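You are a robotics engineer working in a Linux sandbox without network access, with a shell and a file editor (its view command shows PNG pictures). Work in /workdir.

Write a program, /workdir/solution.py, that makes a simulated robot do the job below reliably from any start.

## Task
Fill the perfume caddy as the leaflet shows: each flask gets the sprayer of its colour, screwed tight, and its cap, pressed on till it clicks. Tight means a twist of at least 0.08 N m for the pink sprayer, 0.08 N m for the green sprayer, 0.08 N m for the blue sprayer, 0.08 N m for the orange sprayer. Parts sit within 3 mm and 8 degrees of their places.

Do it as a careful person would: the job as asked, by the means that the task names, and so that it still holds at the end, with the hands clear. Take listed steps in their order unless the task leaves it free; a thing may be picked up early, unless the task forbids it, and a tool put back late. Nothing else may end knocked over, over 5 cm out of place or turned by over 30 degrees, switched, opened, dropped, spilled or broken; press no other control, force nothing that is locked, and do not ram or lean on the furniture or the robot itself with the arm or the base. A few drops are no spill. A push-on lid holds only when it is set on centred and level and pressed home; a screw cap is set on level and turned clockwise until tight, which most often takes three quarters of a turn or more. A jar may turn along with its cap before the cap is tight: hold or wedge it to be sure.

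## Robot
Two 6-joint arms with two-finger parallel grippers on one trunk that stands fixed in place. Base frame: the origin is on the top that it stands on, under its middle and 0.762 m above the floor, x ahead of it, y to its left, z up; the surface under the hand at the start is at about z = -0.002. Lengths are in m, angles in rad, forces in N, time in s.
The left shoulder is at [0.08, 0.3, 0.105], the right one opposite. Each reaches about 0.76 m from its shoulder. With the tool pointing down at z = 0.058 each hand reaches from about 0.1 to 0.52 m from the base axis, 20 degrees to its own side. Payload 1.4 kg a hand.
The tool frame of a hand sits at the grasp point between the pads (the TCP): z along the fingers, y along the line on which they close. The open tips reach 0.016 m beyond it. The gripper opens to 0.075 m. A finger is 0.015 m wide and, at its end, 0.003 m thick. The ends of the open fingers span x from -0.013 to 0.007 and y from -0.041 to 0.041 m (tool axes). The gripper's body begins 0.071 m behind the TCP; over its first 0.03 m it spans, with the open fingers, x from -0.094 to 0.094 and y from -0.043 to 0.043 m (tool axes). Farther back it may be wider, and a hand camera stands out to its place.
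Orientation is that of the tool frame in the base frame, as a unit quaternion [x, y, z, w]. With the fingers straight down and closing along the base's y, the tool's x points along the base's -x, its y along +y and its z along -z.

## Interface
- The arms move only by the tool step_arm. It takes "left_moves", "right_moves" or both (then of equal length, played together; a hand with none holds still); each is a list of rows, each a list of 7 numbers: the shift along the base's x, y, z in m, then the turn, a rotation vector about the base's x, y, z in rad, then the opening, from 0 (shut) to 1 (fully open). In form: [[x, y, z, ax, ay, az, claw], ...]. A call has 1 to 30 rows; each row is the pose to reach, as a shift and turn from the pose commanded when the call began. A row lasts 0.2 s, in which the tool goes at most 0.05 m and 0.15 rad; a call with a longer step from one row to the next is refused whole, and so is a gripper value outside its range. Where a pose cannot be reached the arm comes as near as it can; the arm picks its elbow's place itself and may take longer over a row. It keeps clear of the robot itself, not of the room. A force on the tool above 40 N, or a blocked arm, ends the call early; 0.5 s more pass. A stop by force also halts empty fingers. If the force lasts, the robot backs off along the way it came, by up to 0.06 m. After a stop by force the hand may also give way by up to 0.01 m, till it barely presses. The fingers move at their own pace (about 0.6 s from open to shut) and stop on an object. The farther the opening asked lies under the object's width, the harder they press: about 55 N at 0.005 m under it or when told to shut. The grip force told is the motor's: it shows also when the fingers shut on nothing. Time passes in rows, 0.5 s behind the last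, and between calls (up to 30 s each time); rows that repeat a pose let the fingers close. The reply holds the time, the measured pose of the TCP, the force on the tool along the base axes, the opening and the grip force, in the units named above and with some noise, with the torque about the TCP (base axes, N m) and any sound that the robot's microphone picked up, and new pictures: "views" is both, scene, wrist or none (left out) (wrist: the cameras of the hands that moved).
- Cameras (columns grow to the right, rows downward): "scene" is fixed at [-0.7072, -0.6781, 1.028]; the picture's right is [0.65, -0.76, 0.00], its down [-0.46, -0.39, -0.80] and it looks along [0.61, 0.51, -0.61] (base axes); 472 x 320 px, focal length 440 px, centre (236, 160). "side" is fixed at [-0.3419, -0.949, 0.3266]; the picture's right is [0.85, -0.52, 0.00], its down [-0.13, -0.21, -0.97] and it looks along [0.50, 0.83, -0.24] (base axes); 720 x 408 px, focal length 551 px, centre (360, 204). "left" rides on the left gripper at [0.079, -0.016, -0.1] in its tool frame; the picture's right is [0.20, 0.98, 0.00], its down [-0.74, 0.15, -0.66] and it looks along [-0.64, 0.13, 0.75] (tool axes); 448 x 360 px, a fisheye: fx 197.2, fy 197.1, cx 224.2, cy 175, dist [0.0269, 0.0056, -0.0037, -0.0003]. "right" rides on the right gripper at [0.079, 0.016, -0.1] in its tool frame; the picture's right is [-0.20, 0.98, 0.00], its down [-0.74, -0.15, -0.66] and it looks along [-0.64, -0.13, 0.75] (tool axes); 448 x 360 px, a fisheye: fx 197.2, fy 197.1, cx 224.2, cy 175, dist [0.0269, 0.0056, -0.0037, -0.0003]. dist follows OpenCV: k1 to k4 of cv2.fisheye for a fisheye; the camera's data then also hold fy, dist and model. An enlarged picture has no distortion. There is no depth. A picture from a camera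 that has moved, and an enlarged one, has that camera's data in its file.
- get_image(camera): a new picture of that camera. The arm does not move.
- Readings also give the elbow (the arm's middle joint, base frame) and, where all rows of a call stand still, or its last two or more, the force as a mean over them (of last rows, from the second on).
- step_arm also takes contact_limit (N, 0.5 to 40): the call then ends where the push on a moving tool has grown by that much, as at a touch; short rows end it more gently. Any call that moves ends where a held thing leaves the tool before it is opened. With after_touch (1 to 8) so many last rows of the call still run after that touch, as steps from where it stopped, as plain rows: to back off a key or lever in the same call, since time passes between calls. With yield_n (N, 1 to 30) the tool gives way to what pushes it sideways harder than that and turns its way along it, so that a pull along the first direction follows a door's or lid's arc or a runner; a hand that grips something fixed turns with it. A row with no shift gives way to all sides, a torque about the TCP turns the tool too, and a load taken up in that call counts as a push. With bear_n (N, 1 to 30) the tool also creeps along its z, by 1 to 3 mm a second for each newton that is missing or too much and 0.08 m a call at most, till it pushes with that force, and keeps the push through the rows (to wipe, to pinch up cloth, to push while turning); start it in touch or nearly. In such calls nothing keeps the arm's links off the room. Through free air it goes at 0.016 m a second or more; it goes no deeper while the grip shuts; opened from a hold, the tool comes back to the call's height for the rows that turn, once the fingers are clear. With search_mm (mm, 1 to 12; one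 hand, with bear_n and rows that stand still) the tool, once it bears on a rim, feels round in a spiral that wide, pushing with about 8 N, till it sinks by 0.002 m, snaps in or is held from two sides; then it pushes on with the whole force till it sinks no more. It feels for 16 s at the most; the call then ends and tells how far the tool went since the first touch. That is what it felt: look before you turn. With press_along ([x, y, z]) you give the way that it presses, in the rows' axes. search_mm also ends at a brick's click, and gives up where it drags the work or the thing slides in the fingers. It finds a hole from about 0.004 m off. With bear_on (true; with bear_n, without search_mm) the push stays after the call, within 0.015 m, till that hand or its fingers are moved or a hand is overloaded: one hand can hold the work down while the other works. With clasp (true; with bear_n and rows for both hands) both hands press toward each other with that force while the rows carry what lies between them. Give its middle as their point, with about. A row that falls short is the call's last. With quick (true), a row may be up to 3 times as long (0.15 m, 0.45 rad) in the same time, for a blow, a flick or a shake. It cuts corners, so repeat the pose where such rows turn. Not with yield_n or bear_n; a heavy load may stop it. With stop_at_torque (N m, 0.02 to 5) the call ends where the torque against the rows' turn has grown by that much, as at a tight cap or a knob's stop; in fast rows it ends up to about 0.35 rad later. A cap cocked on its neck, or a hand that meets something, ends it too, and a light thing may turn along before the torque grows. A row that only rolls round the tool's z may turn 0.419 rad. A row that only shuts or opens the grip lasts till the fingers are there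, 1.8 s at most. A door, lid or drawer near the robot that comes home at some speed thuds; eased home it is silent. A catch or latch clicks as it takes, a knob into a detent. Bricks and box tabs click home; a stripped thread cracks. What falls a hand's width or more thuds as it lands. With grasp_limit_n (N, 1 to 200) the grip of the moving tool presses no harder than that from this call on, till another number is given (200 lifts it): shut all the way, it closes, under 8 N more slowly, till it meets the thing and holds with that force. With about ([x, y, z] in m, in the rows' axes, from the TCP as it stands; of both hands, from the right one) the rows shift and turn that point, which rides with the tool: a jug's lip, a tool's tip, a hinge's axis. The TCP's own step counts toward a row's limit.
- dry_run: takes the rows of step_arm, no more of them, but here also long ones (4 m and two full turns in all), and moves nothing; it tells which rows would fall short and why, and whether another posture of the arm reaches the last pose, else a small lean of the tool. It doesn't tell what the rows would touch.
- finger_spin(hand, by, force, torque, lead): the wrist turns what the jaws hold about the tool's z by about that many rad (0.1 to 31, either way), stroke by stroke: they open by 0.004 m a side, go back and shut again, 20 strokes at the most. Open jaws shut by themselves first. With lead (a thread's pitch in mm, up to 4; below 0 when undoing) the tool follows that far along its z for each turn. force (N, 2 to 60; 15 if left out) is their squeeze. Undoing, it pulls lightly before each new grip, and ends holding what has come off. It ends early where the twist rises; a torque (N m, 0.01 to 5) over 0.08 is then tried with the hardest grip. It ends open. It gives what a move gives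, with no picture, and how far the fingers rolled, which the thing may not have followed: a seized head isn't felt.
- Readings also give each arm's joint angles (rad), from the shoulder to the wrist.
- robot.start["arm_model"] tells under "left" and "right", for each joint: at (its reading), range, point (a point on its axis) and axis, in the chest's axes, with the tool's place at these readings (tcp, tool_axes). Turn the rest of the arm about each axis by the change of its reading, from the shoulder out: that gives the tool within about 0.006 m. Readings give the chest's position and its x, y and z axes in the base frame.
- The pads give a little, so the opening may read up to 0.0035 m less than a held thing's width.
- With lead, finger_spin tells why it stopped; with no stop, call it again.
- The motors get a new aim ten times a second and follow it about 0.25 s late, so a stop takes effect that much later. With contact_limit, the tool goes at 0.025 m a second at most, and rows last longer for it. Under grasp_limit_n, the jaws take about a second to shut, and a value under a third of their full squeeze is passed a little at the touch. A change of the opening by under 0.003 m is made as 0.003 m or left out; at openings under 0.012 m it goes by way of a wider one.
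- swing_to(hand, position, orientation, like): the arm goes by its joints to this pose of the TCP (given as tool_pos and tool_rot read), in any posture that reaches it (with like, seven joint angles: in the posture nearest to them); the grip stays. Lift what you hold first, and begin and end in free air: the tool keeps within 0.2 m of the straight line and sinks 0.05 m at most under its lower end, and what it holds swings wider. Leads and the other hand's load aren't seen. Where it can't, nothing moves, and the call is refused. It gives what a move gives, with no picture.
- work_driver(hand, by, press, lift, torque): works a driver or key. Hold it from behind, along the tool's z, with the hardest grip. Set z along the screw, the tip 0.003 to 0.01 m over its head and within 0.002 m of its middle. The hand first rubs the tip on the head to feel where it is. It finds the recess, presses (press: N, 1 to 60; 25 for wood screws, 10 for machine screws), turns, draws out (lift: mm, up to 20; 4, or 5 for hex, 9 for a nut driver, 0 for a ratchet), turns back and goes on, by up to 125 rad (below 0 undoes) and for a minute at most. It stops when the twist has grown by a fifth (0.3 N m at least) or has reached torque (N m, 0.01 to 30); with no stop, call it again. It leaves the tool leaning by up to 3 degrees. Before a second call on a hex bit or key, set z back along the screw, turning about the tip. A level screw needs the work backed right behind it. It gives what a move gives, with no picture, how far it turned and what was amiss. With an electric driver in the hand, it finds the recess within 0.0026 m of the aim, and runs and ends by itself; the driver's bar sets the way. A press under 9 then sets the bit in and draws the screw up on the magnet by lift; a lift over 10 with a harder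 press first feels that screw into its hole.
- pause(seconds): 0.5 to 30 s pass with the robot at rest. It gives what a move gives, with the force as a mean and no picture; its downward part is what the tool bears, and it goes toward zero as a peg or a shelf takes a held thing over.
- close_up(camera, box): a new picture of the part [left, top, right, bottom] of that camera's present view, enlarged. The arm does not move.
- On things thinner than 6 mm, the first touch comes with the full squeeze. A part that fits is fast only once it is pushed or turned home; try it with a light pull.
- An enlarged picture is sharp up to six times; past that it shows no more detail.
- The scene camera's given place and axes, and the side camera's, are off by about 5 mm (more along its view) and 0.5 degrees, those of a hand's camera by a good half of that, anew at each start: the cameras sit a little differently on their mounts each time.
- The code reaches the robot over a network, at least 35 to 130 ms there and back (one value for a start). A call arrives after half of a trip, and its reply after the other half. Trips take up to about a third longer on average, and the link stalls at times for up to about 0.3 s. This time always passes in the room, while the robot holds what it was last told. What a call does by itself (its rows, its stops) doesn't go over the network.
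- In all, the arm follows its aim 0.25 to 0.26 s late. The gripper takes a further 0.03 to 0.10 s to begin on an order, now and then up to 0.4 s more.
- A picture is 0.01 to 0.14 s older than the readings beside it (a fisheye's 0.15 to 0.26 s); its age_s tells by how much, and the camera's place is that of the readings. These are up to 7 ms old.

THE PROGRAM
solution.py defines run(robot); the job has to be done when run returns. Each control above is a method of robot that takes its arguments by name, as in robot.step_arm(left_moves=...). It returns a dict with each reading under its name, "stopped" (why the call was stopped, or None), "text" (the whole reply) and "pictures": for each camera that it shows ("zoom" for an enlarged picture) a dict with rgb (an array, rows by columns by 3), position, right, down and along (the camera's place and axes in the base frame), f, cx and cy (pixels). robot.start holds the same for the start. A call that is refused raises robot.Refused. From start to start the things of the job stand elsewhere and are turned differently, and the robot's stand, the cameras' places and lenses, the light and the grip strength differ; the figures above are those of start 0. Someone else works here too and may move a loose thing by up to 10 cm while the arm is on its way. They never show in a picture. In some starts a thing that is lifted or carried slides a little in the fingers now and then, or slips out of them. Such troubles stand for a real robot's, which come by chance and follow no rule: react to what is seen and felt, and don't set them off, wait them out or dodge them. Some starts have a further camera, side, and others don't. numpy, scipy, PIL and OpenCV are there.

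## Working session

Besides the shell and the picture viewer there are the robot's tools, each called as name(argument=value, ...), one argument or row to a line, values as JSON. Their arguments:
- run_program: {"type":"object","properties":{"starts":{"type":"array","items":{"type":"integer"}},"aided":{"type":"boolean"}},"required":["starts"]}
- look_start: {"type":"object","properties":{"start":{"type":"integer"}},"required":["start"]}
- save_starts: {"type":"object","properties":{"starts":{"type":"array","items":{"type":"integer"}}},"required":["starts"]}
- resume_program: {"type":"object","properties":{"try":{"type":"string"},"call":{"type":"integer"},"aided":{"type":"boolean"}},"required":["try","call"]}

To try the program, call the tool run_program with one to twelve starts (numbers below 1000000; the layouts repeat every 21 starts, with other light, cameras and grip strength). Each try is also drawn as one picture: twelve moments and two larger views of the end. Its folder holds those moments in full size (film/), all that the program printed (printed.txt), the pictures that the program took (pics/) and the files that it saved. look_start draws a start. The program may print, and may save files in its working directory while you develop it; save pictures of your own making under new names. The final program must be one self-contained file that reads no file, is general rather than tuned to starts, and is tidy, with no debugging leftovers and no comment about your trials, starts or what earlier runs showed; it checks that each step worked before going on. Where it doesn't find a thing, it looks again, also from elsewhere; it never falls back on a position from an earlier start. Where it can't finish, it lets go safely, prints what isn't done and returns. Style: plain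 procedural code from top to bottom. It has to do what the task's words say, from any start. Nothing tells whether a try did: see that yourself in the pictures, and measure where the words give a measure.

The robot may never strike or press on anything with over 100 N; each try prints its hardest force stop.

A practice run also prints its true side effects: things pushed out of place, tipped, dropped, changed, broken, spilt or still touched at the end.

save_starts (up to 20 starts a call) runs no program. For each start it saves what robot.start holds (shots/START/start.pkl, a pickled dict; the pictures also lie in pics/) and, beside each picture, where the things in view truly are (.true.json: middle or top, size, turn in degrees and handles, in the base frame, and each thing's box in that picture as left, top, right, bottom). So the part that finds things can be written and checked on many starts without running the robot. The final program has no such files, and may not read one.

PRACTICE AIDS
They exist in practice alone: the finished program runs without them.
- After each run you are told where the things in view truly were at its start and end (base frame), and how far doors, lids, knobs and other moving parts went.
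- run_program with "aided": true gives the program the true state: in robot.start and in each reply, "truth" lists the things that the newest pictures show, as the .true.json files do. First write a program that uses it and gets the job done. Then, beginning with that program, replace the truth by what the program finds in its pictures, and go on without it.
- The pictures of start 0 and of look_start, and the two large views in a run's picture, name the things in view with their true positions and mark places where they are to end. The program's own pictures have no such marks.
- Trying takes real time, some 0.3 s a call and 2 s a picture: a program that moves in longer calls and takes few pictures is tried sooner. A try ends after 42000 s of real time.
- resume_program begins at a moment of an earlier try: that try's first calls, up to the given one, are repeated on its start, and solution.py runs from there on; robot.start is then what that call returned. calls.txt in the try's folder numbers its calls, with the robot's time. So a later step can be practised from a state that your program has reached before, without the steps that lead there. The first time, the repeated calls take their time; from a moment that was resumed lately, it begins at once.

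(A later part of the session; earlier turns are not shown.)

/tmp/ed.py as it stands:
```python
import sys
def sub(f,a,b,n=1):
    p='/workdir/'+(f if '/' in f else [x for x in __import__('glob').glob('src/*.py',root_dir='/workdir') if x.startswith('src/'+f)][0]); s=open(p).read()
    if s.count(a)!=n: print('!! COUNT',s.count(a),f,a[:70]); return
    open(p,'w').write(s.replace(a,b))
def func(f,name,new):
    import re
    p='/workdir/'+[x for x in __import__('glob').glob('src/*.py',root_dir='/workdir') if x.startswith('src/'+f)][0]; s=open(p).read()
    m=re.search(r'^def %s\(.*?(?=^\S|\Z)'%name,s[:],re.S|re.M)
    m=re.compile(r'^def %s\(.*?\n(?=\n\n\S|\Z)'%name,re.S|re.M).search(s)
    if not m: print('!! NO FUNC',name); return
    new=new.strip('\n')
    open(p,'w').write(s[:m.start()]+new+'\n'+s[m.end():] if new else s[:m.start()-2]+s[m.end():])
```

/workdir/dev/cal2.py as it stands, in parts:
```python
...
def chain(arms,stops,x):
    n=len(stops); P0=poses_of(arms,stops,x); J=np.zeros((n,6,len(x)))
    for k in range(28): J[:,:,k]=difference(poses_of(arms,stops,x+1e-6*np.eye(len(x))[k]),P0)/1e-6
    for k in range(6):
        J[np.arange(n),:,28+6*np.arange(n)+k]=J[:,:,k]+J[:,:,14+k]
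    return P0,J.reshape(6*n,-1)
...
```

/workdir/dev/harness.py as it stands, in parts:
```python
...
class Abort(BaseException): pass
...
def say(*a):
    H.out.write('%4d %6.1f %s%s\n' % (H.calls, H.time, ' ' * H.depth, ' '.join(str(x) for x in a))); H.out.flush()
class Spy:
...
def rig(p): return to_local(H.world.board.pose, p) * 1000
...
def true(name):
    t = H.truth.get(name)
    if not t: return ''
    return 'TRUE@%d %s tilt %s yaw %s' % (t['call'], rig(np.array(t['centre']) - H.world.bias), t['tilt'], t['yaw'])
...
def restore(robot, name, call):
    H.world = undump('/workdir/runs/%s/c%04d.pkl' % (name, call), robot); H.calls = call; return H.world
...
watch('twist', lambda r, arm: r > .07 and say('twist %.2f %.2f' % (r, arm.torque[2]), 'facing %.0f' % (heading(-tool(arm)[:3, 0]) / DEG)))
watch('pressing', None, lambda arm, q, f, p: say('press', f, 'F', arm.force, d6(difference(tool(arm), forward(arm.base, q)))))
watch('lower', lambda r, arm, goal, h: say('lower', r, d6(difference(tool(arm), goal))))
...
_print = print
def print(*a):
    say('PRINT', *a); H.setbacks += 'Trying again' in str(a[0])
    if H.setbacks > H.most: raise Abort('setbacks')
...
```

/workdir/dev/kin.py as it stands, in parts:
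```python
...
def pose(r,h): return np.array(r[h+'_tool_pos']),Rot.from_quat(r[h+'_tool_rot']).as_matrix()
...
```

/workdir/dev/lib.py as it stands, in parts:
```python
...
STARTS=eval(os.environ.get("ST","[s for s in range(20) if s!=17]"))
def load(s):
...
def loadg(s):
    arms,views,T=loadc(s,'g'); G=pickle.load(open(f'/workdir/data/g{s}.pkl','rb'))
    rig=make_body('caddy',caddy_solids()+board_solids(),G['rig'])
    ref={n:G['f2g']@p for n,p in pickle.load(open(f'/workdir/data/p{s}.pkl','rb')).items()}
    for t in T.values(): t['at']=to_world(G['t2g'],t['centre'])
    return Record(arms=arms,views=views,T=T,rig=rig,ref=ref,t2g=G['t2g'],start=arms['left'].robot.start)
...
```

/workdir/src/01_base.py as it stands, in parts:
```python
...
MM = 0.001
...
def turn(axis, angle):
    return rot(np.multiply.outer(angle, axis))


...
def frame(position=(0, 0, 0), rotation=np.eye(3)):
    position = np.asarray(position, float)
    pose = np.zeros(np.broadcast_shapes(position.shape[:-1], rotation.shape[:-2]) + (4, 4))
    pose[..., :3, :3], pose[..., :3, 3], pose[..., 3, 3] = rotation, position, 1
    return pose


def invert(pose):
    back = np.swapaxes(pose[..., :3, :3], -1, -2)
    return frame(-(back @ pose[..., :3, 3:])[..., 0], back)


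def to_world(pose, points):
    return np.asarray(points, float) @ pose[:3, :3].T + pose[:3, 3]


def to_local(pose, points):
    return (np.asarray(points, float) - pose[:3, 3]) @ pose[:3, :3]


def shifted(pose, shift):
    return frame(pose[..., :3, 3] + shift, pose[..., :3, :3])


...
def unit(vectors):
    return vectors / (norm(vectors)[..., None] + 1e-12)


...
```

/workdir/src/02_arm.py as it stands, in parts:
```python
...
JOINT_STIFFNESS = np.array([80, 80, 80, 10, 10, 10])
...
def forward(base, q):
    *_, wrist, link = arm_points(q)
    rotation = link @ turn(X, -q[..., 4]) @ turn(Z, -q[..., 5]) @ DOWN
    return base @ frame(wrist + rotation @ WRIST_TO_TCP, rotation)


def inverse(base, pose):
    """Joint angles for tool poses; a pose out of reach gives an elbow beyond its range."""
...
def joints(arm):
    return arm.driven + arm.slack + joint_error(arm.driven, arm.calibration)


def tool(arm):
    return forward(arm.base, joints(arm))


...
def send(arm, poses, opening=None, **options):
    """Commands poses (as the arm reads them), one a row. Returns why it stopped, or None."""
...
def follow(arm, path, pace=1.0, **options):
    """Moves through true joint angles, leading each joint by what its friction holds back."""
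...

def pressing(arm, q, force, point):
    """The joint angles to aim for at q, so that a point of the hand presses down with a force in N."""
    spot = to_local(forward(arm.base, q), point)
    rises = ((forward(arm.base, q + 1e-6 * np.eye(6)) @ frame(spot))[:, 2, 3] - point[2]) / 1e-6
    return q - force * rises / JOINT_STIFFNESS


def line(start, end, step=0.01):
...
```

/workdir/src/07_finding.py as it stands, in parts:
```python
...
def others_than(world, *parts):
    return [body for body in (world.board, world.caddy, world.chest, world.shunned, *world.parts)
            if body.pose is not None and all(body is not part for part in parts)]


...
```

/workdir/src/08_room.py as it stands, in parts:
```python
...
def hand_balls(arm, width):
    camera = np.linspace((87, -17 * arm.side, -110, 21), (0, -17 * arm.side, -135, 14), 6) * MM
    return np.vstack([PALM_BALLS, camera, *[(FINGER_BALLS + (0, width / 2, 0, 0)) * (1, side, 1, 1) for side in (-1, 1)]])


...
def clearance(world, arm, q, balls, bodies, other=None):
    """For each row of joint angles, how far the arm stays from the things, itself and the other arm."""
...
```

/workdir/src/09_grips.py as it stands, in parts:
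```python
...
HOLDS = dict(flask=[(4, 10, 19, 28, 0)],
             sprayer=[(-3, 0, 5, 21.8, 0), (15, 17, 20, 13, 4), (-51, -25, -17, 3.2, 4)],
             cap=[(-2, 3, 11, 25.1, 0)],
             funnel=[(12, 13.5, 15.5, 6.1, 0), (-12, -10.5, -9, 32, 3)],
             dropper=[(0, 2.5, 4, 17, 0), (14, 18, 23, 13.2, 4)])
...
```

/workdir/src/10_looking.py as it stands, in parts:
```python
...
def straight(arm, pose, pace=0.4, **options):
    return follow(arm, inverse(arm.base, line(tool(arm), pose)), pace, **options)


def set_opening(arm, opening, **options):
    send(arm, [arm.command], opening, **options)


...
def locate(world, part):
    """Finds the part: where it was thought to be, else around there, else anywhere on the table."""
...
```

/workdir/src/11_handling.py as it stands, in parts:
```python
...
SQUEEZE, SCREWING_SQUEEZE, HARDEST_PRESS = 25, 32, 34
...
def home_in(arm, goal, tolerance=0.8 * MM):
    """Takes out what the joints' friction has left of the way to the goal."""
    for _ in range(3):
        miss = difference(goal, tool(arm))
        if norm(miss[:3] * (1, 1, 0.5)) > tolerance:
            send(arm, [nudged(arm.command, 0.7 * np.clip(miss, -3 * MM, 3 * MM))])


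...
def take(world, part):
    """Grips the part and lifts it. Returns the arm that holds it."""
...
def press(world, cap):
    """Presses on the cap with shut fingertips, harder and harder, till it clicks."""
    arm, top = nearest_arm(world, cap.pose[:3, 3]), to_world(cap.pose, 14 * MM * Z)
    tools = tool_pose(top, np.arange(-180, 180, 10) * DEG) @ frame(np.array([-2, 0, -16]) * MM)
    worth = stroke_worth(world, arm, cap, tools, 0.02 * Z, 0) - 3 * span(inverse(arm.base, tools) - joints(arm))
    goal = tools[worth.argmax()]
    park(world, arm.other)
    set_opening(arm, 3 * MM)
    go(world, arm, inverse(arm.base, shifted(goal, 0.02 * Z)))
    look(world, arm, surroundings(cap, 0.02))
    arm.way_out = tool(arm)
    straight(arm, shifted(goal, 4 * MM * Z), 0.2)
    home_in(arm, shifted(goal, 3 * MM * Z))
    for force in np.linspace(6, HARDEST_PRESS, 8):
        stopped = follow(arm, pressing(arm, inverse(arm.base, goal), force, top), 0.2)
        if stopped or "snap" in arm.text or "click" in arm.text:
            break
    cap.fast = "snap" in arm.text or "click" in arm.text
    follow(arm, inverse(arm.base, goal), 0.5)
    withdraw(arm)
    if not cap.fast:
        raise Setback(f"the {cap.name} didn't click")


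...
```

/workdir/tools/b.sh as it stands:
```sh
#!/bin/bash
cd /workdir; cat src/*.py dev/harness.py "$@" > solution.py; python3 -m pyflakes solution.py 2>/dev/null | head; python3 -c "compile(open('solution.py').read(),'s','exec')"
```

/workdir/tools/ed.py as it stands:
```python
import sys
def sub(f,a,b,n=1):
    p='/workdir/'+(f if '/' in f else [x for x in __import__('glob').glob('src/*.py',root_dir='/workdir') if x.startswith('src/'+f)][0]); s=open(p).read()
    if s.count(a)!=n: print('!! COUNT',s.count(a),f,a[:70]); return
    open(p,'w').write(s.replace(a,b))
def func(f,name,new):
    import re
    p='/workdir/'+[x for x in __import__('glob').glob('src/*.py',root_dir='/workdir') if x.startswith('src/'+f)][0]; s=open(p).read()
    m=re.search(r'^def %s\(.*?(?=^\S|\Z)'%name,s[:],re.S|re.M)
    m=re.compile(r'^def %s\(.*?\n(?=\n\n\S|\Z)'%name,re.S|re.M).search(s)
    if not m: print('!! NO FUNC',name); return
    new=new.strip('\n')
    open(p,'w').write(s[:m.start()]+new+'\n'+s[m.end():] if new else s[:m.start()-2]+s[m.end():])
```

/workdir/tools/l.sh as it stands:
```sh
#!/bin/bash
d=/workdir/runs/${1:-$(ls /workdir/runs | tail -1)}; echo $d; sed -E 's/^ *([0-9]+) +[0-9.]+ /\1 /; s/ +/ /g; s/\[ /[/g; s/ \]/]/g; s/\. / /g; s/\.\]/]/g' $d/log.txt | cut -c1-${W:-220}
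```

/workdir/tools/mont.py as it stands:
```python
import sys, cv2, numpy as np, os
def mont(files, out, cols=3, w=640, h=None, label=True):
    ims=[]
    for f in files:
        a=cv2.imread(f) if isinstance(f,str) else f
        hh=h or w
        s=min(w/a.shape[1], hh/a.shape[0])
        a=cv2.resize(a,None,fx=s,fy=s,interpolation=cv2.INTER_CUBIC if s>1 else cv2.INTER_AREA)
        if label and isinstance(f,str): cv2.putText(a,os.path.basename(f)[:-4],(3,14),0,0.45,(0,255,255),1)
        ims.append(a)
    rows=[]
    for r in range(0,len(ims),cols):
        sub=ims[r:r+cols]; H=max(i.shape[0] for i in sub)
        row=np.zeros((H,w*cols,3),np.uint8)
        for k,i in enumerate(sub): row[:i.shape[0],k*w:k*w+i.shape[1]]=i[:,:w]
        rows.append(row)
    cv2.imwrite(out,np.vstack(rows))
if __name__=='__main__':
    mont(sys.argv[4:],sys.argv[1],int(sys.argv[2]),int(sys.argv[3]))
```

```bash
cd /workdir && (git init -q 2>/dev/null; printf 'runs\ndata\nshots\nstart0\n' > .gitignore; git add -A >/dev/null 2>&1; git commit -qm "first complete runs" 2>&1 | tail -1) ; mkdir -p bak && cp -r src bak/src_019
cat > tools/ev.sh <<'E'
#!/bin/bash
cd /workdir/runs; for d in $1_start*; do echo "== $d"; W=${W:-190} ../tools/l.sh $d | grep -E 'SETBACK|MOVED|CRASH|ABORT|FAILED|lower False|!!|inspect .* False|NOTE' | grep -v "torque grew\|None heard: snap$" | head -${N:-12}; done
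E
chmod +x tools/ev.sh; tools/ev.sh 019
```

```text
bash: line 267: git: command not found
== 019_start0
290 MOVED orange cap since 289 [297.9 -51.8 -14.5] tilt 0 -> TRUE@290 [268 -2.1 -14.5] tilt 0 yaw -151.0
447 !! step_arm None right hand out of reach, approached as far as the arm can: row 3 (row 3: the arm would meet the other arm; short by 0.013 m and 0.0 rad)
448 !! swing_to None 
448 SETBACK in take : the hand met something on its way to the green sprayer
469 !! step_arm None right hand out of reach, approached as far as the arm can: row 1 (row 1: the arm would meet the other arm; short by 0.006 m and 0.0 rad)
470 !! swing_to None 
470 SETBACK in take : the hand met something on its way to the green sprayer
493 !! step_arm None right hand out of reach, approached as far as the arm can: row 3 (row 3: the arm would meet the other arm; short by 0.012 m and 0.0 rad)
494 !! swing_to None 
494 SETBACK in take : the hand met something on its way to the green sprayer
516 !! step_arm None right hand out of reach, approached as far as the arm can: row 4 (row 4: the arm would meet the other arm; short by 0.009 m and 0.0 rad)
517 !! swing_to None 
== 019_start15
== 019_start2
799 MOVED pink cap since 798 [-340.9 -38.9 -14.5] tilt 0 -> TRUE@799 [-314.1 32.2 -14.5] tilt 0 yaw -109.0
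806 inspect pink cap False 0.23 [-340.4 -41.1 -13.9] tilt 0.5 head 49 mid [-340.4 -41.1 -13.7] TRUE@806 [-314.1 32.2 -14.5] tilt 0 yaw -109.0
821 inspect pink cap False 0.30 [-402.1 210.4 -18.7] tilt 7.2 head -119 mid [-402.1 210.4 -18.5] TRUE@821 [-314.1 32.2 -14.5] tilt 0 yaw -109.0
== 019_start4
412 MOVED pink sprayer since 411 [-116 -0.7 35.5] tilt 1 -> TRUE@412 [-118 -1.8 33.5] tilt 1 yaw -81.0
617 SETBACK in take : the hand didn't get to the blue sprayer
631 inspect blue sprayer False 0.22 [92.4 109 -25.6] tilt 17.8 head 80 mid [91.5 104.2 -40.8] TRUE@631 [57 94.9 -17.5] tilt 90 yaw 99.0
726 lower False [0.4 -3.5 2][-1.4 -0.9 -0.2]
1063 lower False [1.3 -2.9 12.4][-1.9 -0.4 -0.6]
== 019_start6
393 MOVED pink sprayer since 392 [-116 -1.6 34.5] tilt 3 -> TRUE@393 [-117 1.4 33.5] tilt 0 yaw -72.0
402 MOVED pink sprayer since 401 [-116 -1.6 33.5] tilt 3 -> TRUE@402 [-117 1.4 32.5] tilt 0 yaw -162.0
420 MOVED pink sprayer since 419 [-116 -1.6 32.5] tilt 3 -> TRUE@420 [-117 1.4 31.5] tilt 0 yaw 18.0
551 MOVED green sprayer since 550 [-55 -0.3 34.5] tilt 2 -> TRUE@551 [-57 -2.3 34.5] tilt 3 yaw -79.0
561 MOVED green sprayer since 560 [-57 0.7 32.5] tilt 0 -> TRUE@561 [-54 -0.4 33.5] tilt 3 yaw -155.0
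562 MOVED green sprayer since 561 [-54 -0.4 33.5] tilt 3 -> TRUE@562 [-58 -1.3 32.5] tilt 3 yaw 52.0
573 MOVED green sprayer since 572 [-55 -0.3 31.5] tilt 3 -> TRUE@573 [-58 -1.3 31.5] tilt 3 yaw -178.0
624 !! step_arm stopped in row 7 (left hand): the held thing left the tool; the commanded pose is now the measured one stopped in row 7 (left hand): the held thing left the tool; the command
624 SETBACK in take : the blue sprayer didn't come up with the hand
636 inspect blue sprayer False 0.17 [-109.4 119.4 89.5] tilt 4.6 head 87 mid [-108.1 119 73.5] TRUE@636 [-111.7 114.3 15.5] tilt 1 yaw 175.0
675 !! step_arm stopped in row 5 (right hand): the held thing left the tool; the commanded pose is now the measured one stopped in row 5 (right hand): the held thing left the tool; the comma
675 SETBACK in take : the blue sprayer didn't come up with the hand
== 019_start9
370 !! step_arm None right hand out of reach, approached as far as the arm can: row 12 (row 12: the arm would meet the other arm; short by 0.004 m and 0.0 rad)
371 !! swing_to None 
371 SETBACK in take : the right arm stopped on its way: out of reach
```

```bash
cd /workdir && W=200 tools/l.sh 019_start6 | grep "blue sprayer" | head -2;  W=200 tools/l.sh 019_start6 | awk '$1>=606 && $1<=626 || $1>=664 && $1<=677' ; ls runs/019_start6/v06[0-7]*; python3 tools/mont.py /tmp/m.png 2 900 runs/019_start6/v061*blue* runs/019_start6/v062*blue*
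```

```text
134 blue sprayer [-109.8 112.9 31.1] tilt 0.3 head 87 mid [-109.8 112.8 15.1] TRUE@134 [-109.7 113.3 15.5] tilt 0 yaw 175.0
601 CHECKPOINT blue sprayer
609 look right trim [-1.6 1.3 1.1][0 -0.1 0.1] 0.62/352
609 inspect blue sprayer True 0.50 [-109.7 112.1 30.8] tilt 2.2 head 82 mid [-109.2 111.9 14.8] TRUE@609 [-109.7 113.3 15.5] tilt 1 yaw 175.0
609 pick left worth -2 w22 h4 d6 lean -33 skew 0 slant 0 pitch -31
612 path left 2 0.5s
617 look left trim [2 3 -0.3][0 -0 0.2] 0.69/511
617 refine take blue sprayer 0.42 [-0.8 -0.7 0][0 -0 0]
618 straight l [-113.9 111.4 66.1] miss [1.6 1.8 -0.2][-0 -0.5 -0.1] F [5.5 -2 1.3] w 32.2
619 straight l [-113.8 111 44.6] miss [1.3 2 -0.1][-0.1 -0.7 -0.1] F [2.8 -2 1.3] w 32.2
622 home_in [-0.4 0.1 -0.4][-0.1 -0.1 0.1]
624 !! step_arm stopped in row 7 (left hand): the held thing left the tool; the commanded pose is now the measured one stopped in row 7 (left hand): the held thing left the tool; the commanded pose is
624 straight l [-114 112.2 118.6] miss [2.3 3.9 -24.5][0.9 0.6 0.3] F [0 0.7 0] w 0.0
624 SETBACK in take : the blue sprayer didn't come up with the hand
624 PRINT Trying again: the blue sprayer didn't come up with the hand.
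625 path left 2 0.5s
668 look right trim [0.4 -1.3 1.5][0.1 -0.2 -0.1] 0.63/239
668 refine take blue sprayer 0.55 [-0.1 -0 0][-0 0 -0]
669 straight r [-109.8 108.7 66.1] miss [1.7 0.3 -0.6][-0.1 -0.3 0.4] F [1.7 1 2.1] w 32.3
670 straight r [-110 108.7 44.7] miss [2 0.6 1.1][0.2 -0.6 0.3] F [0.3 0.8 1.5] w 32.3
673 home_in [-1 -0.8 -2][-0.2 0.1 0]
675 !! step_arm stopped in row 5 (right hand): the held thing left the tool; the commanded pose is now the measured one stopped in row 5 (right hand): the held thing left the tool; the commanded pose 
675 straight r [-109.5 108.7 118.4] miss [0.7 1.5 -33.6][-0.2 0.1 0.4] F [0.1 0.4 -0.5] w 0.0
675 SETBACK in take : the blue sprayer didn't come up with the hand
675 PRINT Trying again: the blue sprayer didn't come up with the hand.
676 path right 2 0.8s
runs/019_start6/v0601_insp_green_sprayer.jpg
runs/019_start6/v0609_insp_blue_sprayer.jpg
runs/019_start6/v0617_hover_blue_sprayer.jpg
runs/019_start6/v0636_insp_blue_sprayer.jpg
runs/019_start6/v0662_insp_blue_sprayer.jpg
runs/019_start6/v0668_hover_blue_sprayer.jpg[ WARN:0@0.038] global loadsave.cpp:275 findDecoder imread_('runs/019_start6/v062*blue*'): can't open/read file: check file path/integrity
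Traceback (most recent call last):
  File "/workdir/tools/mont.py", line 19, in <module>
    mont(sys.argv[4:],sys.argv[1],int(sys.argv[2]),int(sys.argv[3]))
    ~~~~^^^^^^^^^^^^^^^^^^^^^^^^^^^^^^^^^^^^^^^^^^^^^^^^^^^^^^^^^^^^
  File "/workdir/tools/mont.py", line 7, in mont
    s=min(w/a.shape[1], hh/a.shape[0])
            ^^^^^^^
AttributeError: 'NoneType' object has no attribute 'shape'
```

View /tmp/m.png

```text
The path /tmp/m.png does not exist. Please provide a valid path.
```

```bash
cd /workdir && python3 tools/mont.py /tmp/m.png 2 800 runs/019_start6/v0609*blue* runs/019_start6/v0662*blue*; for s in 2 9; do W=170 tools/l.sh 019_start$s | grep "inspect \(blue\|orange\) sprayer" | head -3; done; grep -h "sprayer .*tilt [0-9]\.[0-9] " runs/016*/log.txt | grep "^ 134" | cut -c1-150; python3 - <<'E'
exec(open('/workdir/dev/lib.py').read())
for s in STARTS:
    D=loadg(s); print(s,[(n.split()[0],(to_local(D.rig.pose,p[:3,3])*1000).round().tolist(),round(np.degrees(np.arccos(p[2,2])))) for n,p in D.ref.items() if 'sprayer' in n and abs(p[2,2])>.2], end=' ')
E
```

```text
580 inspect blue sprayer True 0.60 [-37 104.9 30.2] tilt 0.9 head 86 mid [-37 104.6 14.2] TRUE@580 [-37.3 104.9 13.5] tilt 0 yaw -91.0
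623 inspect blue sprayer True 0.51 [3 -0.9 50.4] tilt 0.5 head 91 mid [3.1 -1 34.4] TRUE@623 [2 -1 34.5] tilt 0 yaw -87.0
680 inspect blue sprayer True 0.54 [2.8 -0 44.3] tilt 0.4 head 95 mid [2.8 -0.1 28.3] TRUE@680 [2 0 28.5] tilt 0 yaw 90.0
639 inspect blue sprayer True 0.58 [173.3 134.7 -17.3] tilt 90.6 head -108 mid [178.2 149.9 -17.1] TRUE@639 [179.1 148.4 -17.5] tilt 90 yaw -107.0
685 inspect blue sprayer True 0.50 [2.8 0.2 50.2] tilt 0.8 head 71 mid [2.7 0.1 34.2] TRUE@685 [3 -0.1 34.5] tilt 0 yaw 60.0
747 inspect blue sprayer True 0.55 [2.8 -0.1 44.1] tilt 0.4 head 86 mid [2.7 -0.1 28.1] TRUE@747 [3 -0.1 27.5] tilt 0 yaw -124.0
 134  111.4   pink sprayer [-279.   149.7  -27. ] tilt 8.7 head 127 mid [-277.5  147.8  -42.8] TRUE@134 [-274.2  136.9  -10.5] tilt 119 yaw 92.0
 134  113.3   blue sprayer [-37.  104.7  30.4] tilt 0.3 head 86 mid [-37.  104.7  14.4] TRUE@134 [-37.5 104.8  13.5] tilt 0 yaw -91.0
 134  113.3   orange sprayer [-111.9  105.3   30.4] tilt 0.1 head 83 mid [-111.9  105.3   14.4] TRUE@134 [-112.5  105.5   13.5] tilt 0 yaw -91.0
 134  103.9   blue sprayer [-110.   112.8   31.3] tilt 0.8 head 90 mid [-110.   112.6   15.3] TRUE@134 [-109.4  113.5   15.5] tilt 0 yaw 175.0
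 134  116.2   orange sprayer [-111.9  105.1   30.5] tilt 0.3 head 89 mid [-112.   105.1   14.5] TRUE@134 [-112.1  106.    13.5] tilt 0 yaw -89.0
0 [] 1 [] 2 [('blue', [-37.0, 105.0, 30.0], 1), ('orange', [-112.0, 105.0, 30.0], 0)] 3 [] 4 [('pink', [-399.0, 153.0, -20.0], 113)] 5 [] 6 [('blue', [-110.0, 112.0, 31.0], 1)] 7 [] 8 [] 9 [('orange', [-112.0, 105.0, 30.0], 0)] 10 [] 11 [] 12 [('pink', [-278.0, 150.0, -18.0], 119)] 13 [] 14 [] 15 [] 16 [] 18 [] 19 [] 
```

View /tmp/m.png

```text
The path /tmp/m.png does not exist. Please provide a valid path.
```

```bash
cd /workdir && python3 tools/mont.py /tmp/m.png 2 800 runs/019_start6/v0609*blue* runs/019_start6/v0662*blue*; grep -A25 "blue sprayer" shots/6/pics/*.true.json | tr -d ' \n' | sed 's/shots[^ ]*\?json[-:]//g' | cut -c1-100; python3 - <<'E'
import json,glob
for f in glob.glob('/workdir/shots/6/pics/*.true.json')[:1]+glob.glob('/workdir/shots/2/pics/*.true.json')[:1]:
    d=json.load(open(f))
    for t in (d if isinstance(d,list) else d.get('things',d)):
        if t['name']=='blue sprayer': print(t)
E
```

```text
{"time_s":0.0,"things":[{"name":"pinkscentflask","centre":[0.377,0.31,0.033],"size":[0.028,0.028,0.0
{'name': 'blue sprayer', 'centre': [0.42, -0.04, 0.042], 'size': [0.022, 0.021, 0.076], 'yaw': 175.0, 'tilt': 0, 'foot_top_z': [0.004, 0.08], 'box': [435, 186, 442, 196]}
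{'name': 'blue sprayer', 'centre': [0.397, -0.12, 0.045], 'size': [0.022, 0.021, 0.076], 'yaw': -91.0, 'tilt': 0, 'foot_top_z': [0.007, 0.083], 'box': [434, 194, 443, 207]}
```

View /tmp/m.png

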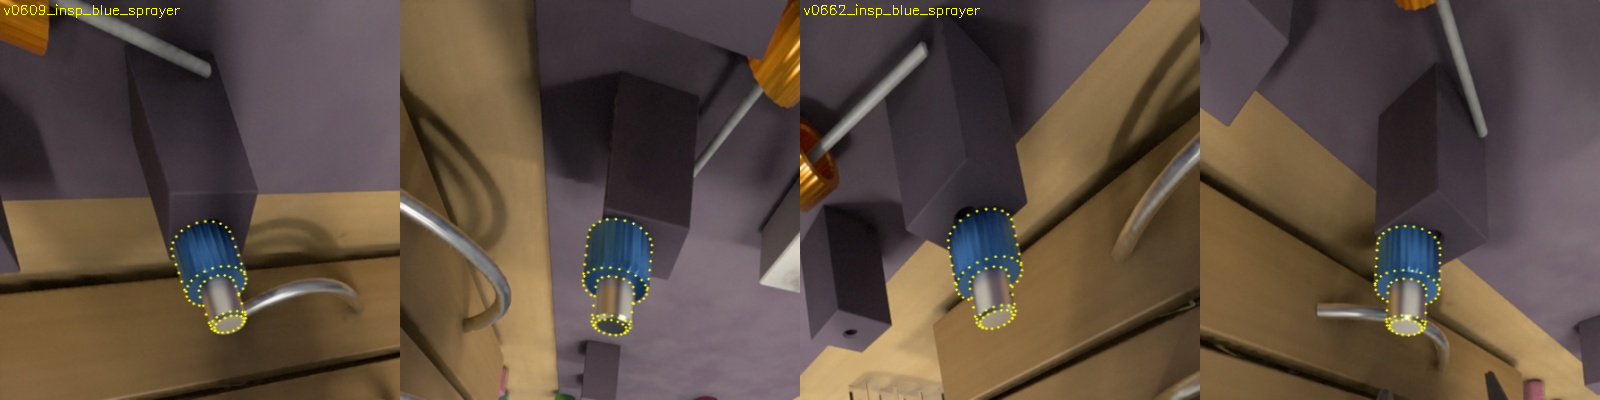

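```bash
cd /workdir && cat > dev/e9.py <<'E'
def run(robot):
    robot=Spy(robot); w=restore(robot,'019_start6',601); p=w.parts[6]
    def tr(tag):
        robot.get_image(camera=arm.name); _print(tag,rig(tool(arm)[:3,3]),'F',arm.force,'M',(arm.torque*100).round(),true(p.name)[9:])
    def withdraw_(a): raise Abort()
    global withdraw
    withdraw=withdraw_
    locate(w,p)
    try: take(w,p)
    except Abort: pass
    arm=[a for a in w.arms if a.held][0]; tr(arm.name)
    base=p.pose; hole=to_world(w.board.pose,np.r_[-112,105,0]*MM); d=(hole-base[:3,3])*(1,1,0)
    for k in range(6):
        a=.3*np.sin(np.linspace(0,2*np.pi,17))
        follow(arm,inverse(arm.base,shifted(base,d+.006*Z)@frame(rotation=turn(Z,a))@invert(arm.grip)),.7); tr(k)
    for z in (.015,.03,.045,.06):
        if straight(arm,shifted(base,d+z*Z)@invert(arm.grip)): break
        tr(z)
E
tools/b.sh dev/e9.py
```

```text
(no output)
```

resume_program(
  try="019_start6",
  call=601,
  aided=true,
)

```text
start 6: the program ran to its end; ended at 855 s after 43 calls; force stops 0; side effects: none; picture: runs/020_start6/film.png
truly, at the start (base frame, m): pink scent flask middle [0.377, 0.31, 0.033], turned 24.0 degrees; green scent flask middle [0.32, 0.169, 0.033], turned -123.0 degrees; blue scent flask middle [0.43, -0.375, 0.033], turned -144.0 degrees; orange scent flask middle [0.239, -0.379, 0.033], turned 5.0 degrees; little funnel middle [0.445, -0.308, 0.017], turned 111.0 degrees; dropper middle [0.238, -0.316, 0.025], turned -179.0 degrees; pink sprayer middle [0.317, 0.314, 0.009], turned -81.0 degrees; pink flask cap middle [0.284, 0.24, 0.012], turned 36.0 degrees; green sprayer middle [0.231, 0.165, 0.009], turned 24.0 degrees; green flask cap middle [0.441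, 0.307, 0.012], turned 177.0 degrees; blue sprayer middle [0.42, -0.04, 0.042], turned 175.0 degrees; blue flask cap middle [0.288, -0.36, 0.012], turned -171.0 degrees; orange sprayer middle [0.385, -0.066, 0.009], turned -17.0 degrees; orange flask cap middle [0.337, -0.402, 0.012], turned 142.0 degrees; nail polish cap middle [0.513, 0.253, 0.038], turned -93.0 degrees; nail polish bottle middle [0.513, 0.253, 0.016], turned -93.0 degrees
truly, at the end (base frame, m): pink scent flask middle [0.308, -0.034, 0.039], turned -93.0 degrees; green scent flask middle [0.308, -0.094, 0.039], turned 177.0 degrees; blue scent flask middle [0.308, -0.154, 0.039], turned 2.0 degrees; orange scent flask middle [0.309, -0.214, 0.039], turned 92.0 degrees; little funnel middle [0.446, -0.307, 0.017], turned 111.0 degrees; dropper middle [0.238, -0.316, 0.025], turned -179.0 degrees; pink sprayer middle [0.308, -0.034, 0.055], turned -74.0 degrees; pink flask cap middle [0.284, 0.241, 0.012], turned 37.0 degrees; green sprayer middle [0.308, -0.094, 0.055], turned -109.0 degrees; green flask cap middle [0.442, 0.308, 0.012], turned 177.0 degrees; blue sprayer middle [0.421, -0.039, 0.041], turned 175.0 degrees; blue flask cap middle [0.289, -0.359, 0.012], turned -170.0 degrees; orange sprayer middle [0.385, -0.065, 0.009], turned -17.0 degrees; orange flask cap middle [0.338, -0.401, 0.012], turned 142.0 degrees; purple work board middle [0.328, -0.058, 0.021], turned -89.0 degrees; upper vanity chest drawer middle [0.573, 0.028, 0.098], slid to 0.0 (shut 0.0, open 0.15)
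truly, parts that move: upper vanity chest drawer slides from 0 (shut) to 150 (open) mm: 0 at the start, 0 to 0 on the way, 0 at the end
left [-116.2  109.9   44. ] F [-2.4  3.1 -0.3] M [11. -3.  4.] [-109.7  113.3   15.5] tilt 1 yaw 169.0
0 [-123.4  109.1   49. ] F [ 5.6 -2.1  3.2] M [24. -2.  4.] [-110.7  114.3   14.5] tilt 0 yaw 169.0
1 [-133.9  113.3   47.4] F [1.6 0.8 0.1] M [-1. -2. -2.] [-110.7  114.3   14.5] tilt 1 yaw 175.0
2 [-119.8  100.2   46.5] F [ 6.5 -2.9  2.7] M [  7.  13. -15.] [-109.7  114.3   14.5] tilt 5 yaw 175.0
3 [-120.8  100.3   46.6] F [ 2.8 -0.6 -0.4] M [ 6.  7. -8.] [-109.7  114.3   15.5] tilt 6 yaw -175.0
4 [-121.5  100.6   46.8] F [ 3.5 -1.6  0.8] M [-3. -1. -4.] [-110.7  114.3   15.5] tilt 7 yaw 175.0
5 [-120.6  100.8   46. ] F [-0.5  0.7  0.2] M [ 6.  7. -9.] [-110.7  114.3   14.5] tilt 6 yaw 175.0
0.015 [-119.8  101.9   54.3] F [ 3.  -1.1 -1.1] M [-4.  0. -7.] [-110.7  114.3   14.5] tilt 6 yaw 175.0
0.03 [-118.6  102.7   72.1] F [ 3.9 -2.5  0. ] M [-2.  5. -3.] [-110.7  114.3   14.5] tilt 6 yaw 175.0
0.045 [-117.8  103.    90.2] F [-1.3  0.6 -1.5] M [ 4. -4.  1.] [-110.7  114.3   14.5] tilt 6 yaw 175.0
0.06 [-117.   103.4  105.9] F [-4.8  2.9 -1.9] M [-2. -6. -1.] [-110.7  114.3   14.5] tilt 6 yaw 175.0
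```

```bash
cd /workdir && cat > dev/e9.py <<'E'
def run(robot):
    robot=Spy(robot); w=restore(robot,'019_start6',601); p=w.parts[6]
    def tr(tag):
        robot.get_image(camera=arm.name); _print(tag,rig(tool(arm)[:3,3]),'F',arm.force,'w %.1f'%(arm.width*1e3),true(p.name)[9:],true('orange sprayer')[9:30])
    def withdraw_(a): raise Abort()
    global withdraw,SQUEEZE
    withdraw=withdraw_; SQUEEZE=200; HOLDS['sprayer']=[(-2,0,2,21.8,0)]
    locate(w,p)
    try: take(w,p)
    except Abort: pass
    arm=[a for a in w.arms if a.held][0]; tr(arm.name); q=joints(arm); pt=p.pose[:3,3]
    for f in (4,7,10,13,13,16,16,19,19,22,25):
        s=follow(arm,pressing(arm,q,-f,pt),.2); send(arm,[arm.command]*8); tr(f)
        if s or tool(arm)[2,3]>pt[2]+.05: break
E
tools/b.sh dev/e9.py
```

```text
(no output)
```

resume_program(
  try="019_start6",
  call=601,
  aided=true,
)

```text
start 6: the program ran to its end; ended at 857 s after 53 calls; force stops 0; side effects: sc pump blue is still touched; picture: runs/021_start6/film.png
truly, at the start (base frame, m): pink scent flask middle [0.377, 0.31, 0.033], turned 24.0 degrees; green scent flask middle [0.32, 0.169, 0.033], turned -123.0 degrees; blue scent flask middle [0.43, -0.375, 0.033], turned -144.0 degrees; orange scent flask middle [0.239, -0.379, 0.033], turned 5.0 degrees; little funnel middle [0.445, -0.308, 0.017], turned 111.0 degrees; dropper middle [0.238, -0.316, 0.025], turned -179.0 degrees; pink sprayer middle [0.317, 0.314, 0.009], turned -81.0 degrees; pink flask cap middle [0.284, 0.24, 0.012], turned 36.0 degrees; green sprayer middle [0.231, 0.165, 0.009], turned 24.0 degrees; green flask cap middle [0.441, 0.307, 0.012], turned 177.0 degrees; blue sprayer middle [0.42, -0.04, 0.042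], turned 175.0 degrees; blue flask cap middle [0.288, -0.36, 0.012], turned -171.0 degrees; orange sprayer middle [0.385, -0.066, 0.009], turned -17.0 degrees; orange flask cap middle [0.337, -0.402, 0.012], turned 142.0 degrees; nail polish cap middle [0.513, 0.253, 0.038], turned -93.0 degrees; nail polish bottle middle [0.513, 0.253, 0.016], turned -93.0 degrees
truly, at the end (base frame, m): pink scent flask middle [0.306, -0.034, 0.042], turned -93.0 degrees; green scent flask middle [0.306, -0.094, 0.042], turned 177.0 degrees; blue scent flask middle [0.306, -0.155, 0.042], turned 2.0 degrees; orange scent flask middle [0.307, -0.214, 0.042], turned 92.0 degrees; little funnel middle [0.445, -0.308, 0.024], turned 111.0 degrees; dropper middle [0.237, -0.316, 0.026], turned -179.0 degrees; pink sprayer middle [0.305, -0.034, 0.058], turned -74.0 degrees; pink flask cap middle [0.283, 0.24, 0.015], turned 37.0 degrees; green sprayer middle [0.306, -0.094, 0.058], turned -109.0 degrees; green flask cap middle [0.441, 0.307, 0.02], turned 177.0 degrees; blue sprayer middle [0.418, -0.04, 0.051], turned 175.0 degrees; blue flask cap middle [0.287, -0.36, 0.015], turned -171.0 degrees; orange sprayer middle [0.384, -0.065, 0.015], turned -17.0 degrees; orange flask cap middle [0.337, -0.402, 0.017], turned 142.0 degrees; purple work board middle [0.326, -0.059, 0.025], turned -90.0 degrees; perfume caddy middle [0.307, -0.152, 0.019], turned -90.0 degrees
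truly, parts that move: upper vanity chest drawer slides from 0 (shut) to 150 (open) mm: 0 at the start, 0 to 0 on the way, 0 at the end
right [-106.1  112.6   39.8] F [-2.  -0.5 -0.1] w 20.6 [-109.7  113.3   15.5] tilt 2 yaw 175.0 [-84.1  78.  -17.5] t
4 [-106.4  112.8   40.6] F [ 5.   1.6 -0.8] w 20.5 [-109.7  113.3   15.5] tilt 2 yaw 175.0 [-84.1  78.  -17.5] t
7 [-106.9  112.9   41.1] F [ 2.3  1.  -6.7] w 20.5 [-109.7  113.3   15.5] tilt 1 yaw 175.0 [-84.1  78.  -17.5] t
10 [-107.1  113.3   41.7] F [-0.2 -0.5 -9.1] w 20.5 [-109.7  113.3   15.5] tilt 1 yaw 175.0 [-84.1  78.  -17.5] t
13 [-107.6  113.2   42.1] F [ -0.3  -0.9 -12.1] w 20.5 [-109.7  113.3   15.5] tilt 1 yaw 175.0 [-84.1  78.  -17.5] t
13 [-107.6  113.2   42.3] F [  0.   -1.2 -12.2] w 20.5 [-109.7  113.3   15.5] tilt 1 yaw 175.0 [-84.1  78.  -17.5] t
16 [-107.8  113.6   42.7] F [  0.6  -0.6 -14.5] w 20.5 [-109.7  113.3   16.5] tilt 1 yaw 175.0 [-84.1  78.  -17.5] t
16 [-107.8  113.6   43. ] F [  0.4  -1.3 -13.1] w 20.5 [-109.7  113.3   16.5] tilt 1 yaw 175.0 [-84.1  78.  -17.5] t
19 [-108.2  113.3   43.9] F [ -0.8  -1.  -17.7] w 20.4 [-109.7  113.3   16.5] tilt 1 yaw 175.0 [-84.1  78.  -17.5] t
19 [-108.2  113.3   44.2] F [ -1.2  -0.5 -17.7] w 20.4 [-109.7  113.3   17.5] tilt 2 yaw 175.0 [-85.1  78.  -17.5] t
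22 [-108.1  112.6   48.1] F [  2.   -0.4 -19. ] w 20.5 [-109.7  112.3   20.5] tilt 2 yaw 175.0 [-85.1  78.  -14.5] t
25 [-108.2  111.8   52.8] F [ -0.9  -1.5 -20.5] w 20.5 [-109.7  111.3   24.5] tilt 3 yaw 175.0 [-85.1  77.  -11.5] t
```

```bash
cd /workdir && python3 - <<'E'
exec(open('/workdir/tools/ed.py').read())
func('02','pressing','''
def pressing(arm, q, force, point):
    """The joint angles to aim for at q, so that a point of the hand bears on something with a force (N)."""
    spot = to_local(forward(arm.base, q), point)
    moves = ((forward(arm.base, q + 1e-6 * np.eye(6)) @ frame(spot))[:, :3, 3] - point) / 1e-6
    return q + moves @ force / JOINT_STIFFNESS
''')
sub('11','pressing(arm, inverse(arm.base, goal), force, top)','pressing(arm, inverse(arm.base, goal), -force * Z, top)')
sub('dev/harness.py',"lambda arm, q, f, p: say('press', f,","lambda arm, q, f, p: f[2] < 0 and say('press', f[2],")
E
cat > dev/e9.py <<'E'
def run(robot):
    robot=Spy(robot); w=restore(robot,'019_start6',601); p=w.parts[6]
    def tr(tag):
        robot.get_image(camera=arm.name); _print(tag,rig(tool(arm)[:3,3]).round(),'F',arm.force.round(),'M',round(arm.torque[2]*100),'w %.0f'%(arm.width*1e3),true(p.name)[9:],true('orange sprayer')[9:30])
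    def withdraw_(a): raise Abort()
    global withdraw,SQUEEZE
    withdraw=withdraw_; SQUEEZE=200; HOLDS['sprayer']=[(-2,0,2,21.8,0)]
    locate(w,p)
    try: take(w,p)
    except Abort: pass
    arm=[a for a in w.arms if a.held][0]; tr(arm.name); _print(to_local(frame(rotation=w.board.pose[:3,:3]),tool(arm)[:3,:3].T))
    base=p.pose; hole=to_world(w.board.pose,np.r_[-112,105,0]*MM); d=unit((hole-base[:3,3])*(1,1,0)); a0=0
    for k in range(16):
        a1=.35*(-1)**k; here=frame(p.pose[:3,3],base[:3,:3])
        qs=inverse(arm.base,here@frame(rotation=turn(Z,np.linspace(a0,a1,8)))@invert(arm.grip)); a0=a1
        s=follow(arm,[pressing(arm,q,8*d+10*Z,here[:3,3]-.016*Z) for q in qs],.7)
        if k%3==0 or s: tr(k)
        if s or p.pose[2,3]>base[2,3]+.045: break
    tr('end')
E
tools/b.sh dev/e9.py
```

```text
(no output)
```

resume_program(
  try="019_start6",
  call=601,
  aided=true,
)

```text
start 6: the program ran to its end; ended at 825 s after 27 calls; force stops 0; side effects: none; picture: runs/022_start6/film.png
truly, at the start (base frame, m): pink scent flask middle [0.377, 0.31, 0.033], turned 24.0 degrees; green scent flask middle [0.32, 0.169, 0.033], turned -123.0 degrees; blue scent flask middle [0.43, -0.375, 0.033], turned -144.0 degrees; orange scent flask middle [0.239, -0.379, 0.033], turned 5.0 degrees; little funnel middle [0.445, -0.308, 0.017], turned 111.0 degrees; dropper middle [0.238, -0.316, 0.025], turned -179.0 degrees; pink sprayer middle [0.317, 0.314, 0.009], turned -81.0 degrees; pink flask cap middle [0.284, 0.24, 0.012], turned 36.0 degrees; green sprayer middle [0.231, 0.165, 0.009], turned 24.0 degrees; green flask cap middle [0.441, 0.307, 0.012], turned 177.0 degrees; blue sprayer middle [0.42, -0.04, 0.042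], turned 175.0 degrees; blue flask cap middle [0.288, -0.36, 0.012], turned -171.0 degrees; orange sprayer middle [0.385, -0.066, 0.009], turned -17.0 degrees; orange flask cap middle [0.337, -0.402, 0.012], turned 142.0 degrees; nail polish cap middle [0.513, 0.253, 0.038], turned -93.0 degrees; nail polish bottle middle [0.513, 0.253, 0.016], turned -93.0 degrees
truly, at the end (base frame, m): pink scent flask middle [0.259, -0.029, 0.039], turned -87.0 degrees; green scent flask middle [0.266, -0.088, 0.039], turned -177.0 degrees; blue scent flask middle [0.272, -0.148, 0.039], turned 7.0 degrees; orange scent flask middle [0.278, -0.208, 0.039], turned 97.0 degrees; little funnel middle [0.423, -0.289, 0.017], turned 116.0 degrees; dropper middle [0.218, -0.315, 0.025], turned -173.0 degrees; pink sprayer middle [0.259, -0.029, 0.055], turned -68.0 degrees; pink flask cap middle [0.21, 0.242, 0.012], turned 42.0 degrees; green sprayer middle [0.266, -0.088, 0.055], turned -103.0 degrees; green flask cap middle [0.361, 0.323, 0.012], turned -178.0 degrees; blue sprayer middle [0.372, -0.023, 0.042], turned -149.0 degrees; blue flask cap middle [0.272, -0.355, 0.012], turned -165.0 degrees; orange sprayer middle [0.34, -0.053, 0.009], turned -11.0 degrees; orange flask cap middle [0.325, -0.391, 0.012], turned 148.0 degrees; purple work board middle [0.282, -0.051, 0.021], turned -84.0 degrees; perfume caddy middle [0.272, -0.145, 0.016], turned -84.0 degrees
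truly, parts that move: upper vanity chest drawer slides from 0 (shut) to 150 (open) mm: 0 at the start, 0 to 0 on the way, 0 at the end
right [-106.  112.   44.] F [-3. -1.  0.] M -18 w 20 [-109.7  113.3   15.5] tilt 2 yaw 175.0 [-84.1  78.  -17.5] t
[[ 0.9 -0.2 -0.4]
 [-0.3 -1.  -0. ]
 [-0.4  0.1 -0.9]]
0 [-118.   87.   50.] F [ 3. -3. -7.] M 12 w 20 [-119.    87.4   15.5] tilt 0 yaw -152.0 [-91.4  54.1 -17.5] t
1 [-142.   48.   80.] F [-0. -1.  0.] M -4 w 0 [-127.2   65.5   15.5] tilt 0 yaw -149.0 [-97.6  33.2 -17.5] t
end [-142.   48.   80.] F [-0. -1.  0.] M -4 w 0 [-127.2   65.5   15.5] tilt 0 yaw -149.0 [-97.6  33.2 -17.5] t
```

```bash
cd /workdir && python3 - <<'E'
exec(open('/workdir/tools/ed.py').read())
sub('dev/e9.py','here=frame(p.pose[:3,3],base[:3,:3])','here=base')
sub('dev/e9.py','8*d+10*Z','(4 if k<12 else -4)*d+1*Z')
sub('dev/e9.py','range(16)','range(28)')
sub('dev/e9.py',"; _print(to_local(frame(rotation=w.board.pose[:3,:3]),tool(arm)[:3,:3].T))","")
E
tools/b.sh dev/e9.py
```

```text
(no output)
```

resume_program(
  try="019_start6",
  call=601,
  aided=true,
)

```text
start 6: the program ran to its end; ended at 829 s after 27 calls; force stops 0; side effects: none; picture: runs/023_start6/film.png
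truly, at the start (base frame, m): pink scent flask middle [0.377, 0.31, 0.033], turned 24.0 degrees; green scent flask middle [0.32, 0.169, 0.033], turned -123.0 degrees; blue scent flask middle [0.43, -0.375, 0.033], turned -144.0 degrees; orange scent flask middle [0.239, -0.379, 0.033], turned 5.0 degrees; little funnel middle [0.445, -0.308, 0.017], turned 111.0 degrees; dropper middle [0.238, -0.316, 0.025], turned -179.0 degrees; pink sprayer middle [0.317, 0.314, 0.009], turned -81.0 degrees; pink flask cap middle [0.284, 0.24, 0.012], turned 36.0 degrees; green sprayer middle [0.231, 0.165, 0.009], turned 24.0 degrees; green flask cap middle [0.441, 0.307, 0.012], turned 177.0 degrees; blue sprayer middle [0.42, -0.04, 0.042], turned 175.0 degrees; blue flask cap middle [0.288, -0.36, 0.012], turned -171.0 degrees; orange sprayer middle [0.385, -0.066, 0.009], turned -17.0 degrees; orange flask cap middle [0.337, -0.402, 0.012], turned 142.0 degrees; nail polish cap middle [0.513, 0.253, 0.038], turned -93.0 degrees; nail polish bottle middle [0.513, 0.253, 0.016], turned -93.0 degrees
truly, at the end (base frame, m): pink scent flask middle [0.304, -0.037, 0.039], turned -93.0 degrees; green scent flask middle [0.304, -0.097, 0.039], turned 177.0 degrees; blue scent flask middle [0.304, -0.158, 0.039], turned 2.0 degrees; orange scent flask middle [0.305, -0.218, 0.039], turned 92.0 degrees; little funnel middle [0.442, -0.311, 0.017], turned 111.0 degrees; dropper middle [0.234, -0.319, 0.025], turned -179.0 degrees; pink sprayer middle [0.304, -0.037, 0.055], turned -74.0 degrees; pink flask cap middle [0.281, 0.237, 0.012], turned 36.0 degrees; green sprayer middle [0.304, -0.097, 0.055], turned -109.0 degrees; green flask cap middle [0.438, 0.304, 0.012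], turned 176.0 degrees; blue sprayer middle [0.416, -0.043, 0.041], turned 175.0 degrees; blue flask cap middle [0.284, -0.363, 0.012], turned -171.0 degrees; orange sprayer middle [0.382, -0.069, 0.009], turned -17.0 degrees; orange flask cap middle [0.334, -0.405, 0.012], turned 142.0 degrees; purple work board middle [0.324, -0.062, 0.021], turned -90.0 degrees; perfume caddy middle [0.305, -0.155, 0.016], turned -90.0 degrees
truly, parts that move: upper vanity chest drawer slides from 0 (shut) to 150 (open) mm: 0 at the start, 0 to 0 on the way, 0 at the end
right [-107.  113.   44.] F [-1. -1. -0.] M -14 w 20 [-109.7  113.3   15.5] tilt 2 yaw 175.0 [-84.1  78.  -17.5] t
0 [-109.  111.   44.] F [-1. -2. -0.] M -14 w 20 [-109.7  113.3   15.5] tilt 2 yaw -155.0 [-84.1  78.  -17.5] t
3 [-115.   91.   43.] F [ 0. -0.  0.] M 1 w 0 [-106.7  109.3   14.5] tilt 2 yaw 175.0 [-81.1  75.  -17.5] t
end [-115.   91.   43.] F [ 0. -0.  0.] M 1 w 0 [-106.7  109.3   14.5] tilt 2 yaw 175.0 [-81.1  75.  -17.5] t
```

```bash
cd /workdir && cat > dev/e9.py <<'E'
def run(robot):
    robot=Spy(robot); w=restore(robot,'019_start6',601); p=w.parts[6]
    def tr(tag):
        robot.get_image(camera=arm.name); _print(tag,rig(tool(arm)[:3,3]).round(),'F',arm.force.round(),'M',round(arm.torque[2]*100),'w %.0f'%(arm.width*1e3),true(p.name)[9:],true('orange sprayer')[9:30])
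    def withdraw_(a): raise Abort()
    global withdraw,SQUEEZE
    withdraw=withdraw_; SQUEEZE=200; HOLDS['sprayer']=[(-2,0,2,21.8,0)]
    locate(w,p)
    try: take(w,p)
    except Abort: pass
    arm=[a for a in w.arms if a.held][0]; tr(arm.name); grip=arm.grip; base=p.pose; arm.held=None
    hole=to_world(w.board.pose,np.r_[-112,105,0]*MM); d=unit((hole-base[:3,3])*(1,1,0)); a0=0
    A=np.arange(-.8,.81,.1); _print(clearance(w,arm,inverse(arm.base,base@frame(rotation=turn(Z,A))@invert(grip)),hand_balls(arm,.03),others_than(w,p))*1e3)
    for k in range(14):
        a1=.45*(-1)**k; here=shifted(base,d*min(k*.6,6)*MM)
        qs=inverse(arm.base,here@frame(rotation=turn(Z,np.linspace(a0,a1,8)))@invert(grip)); a0=a1
        s=follow(arm,[pressing(arm,q,3*d,here[:3,3]) for q in qs],.7)
        tr(k)
        set_opening(arm,.032); straight(arm,forward(arm.base,qs[-1])); home_in(arm,forward(arm.base,qs[-1])); send(arm,[arm.command]*2,0)
    set_opening(arm,.032); tr('end')
E
tools/b.sh dev/e9.py
```

```text
(no output)
```

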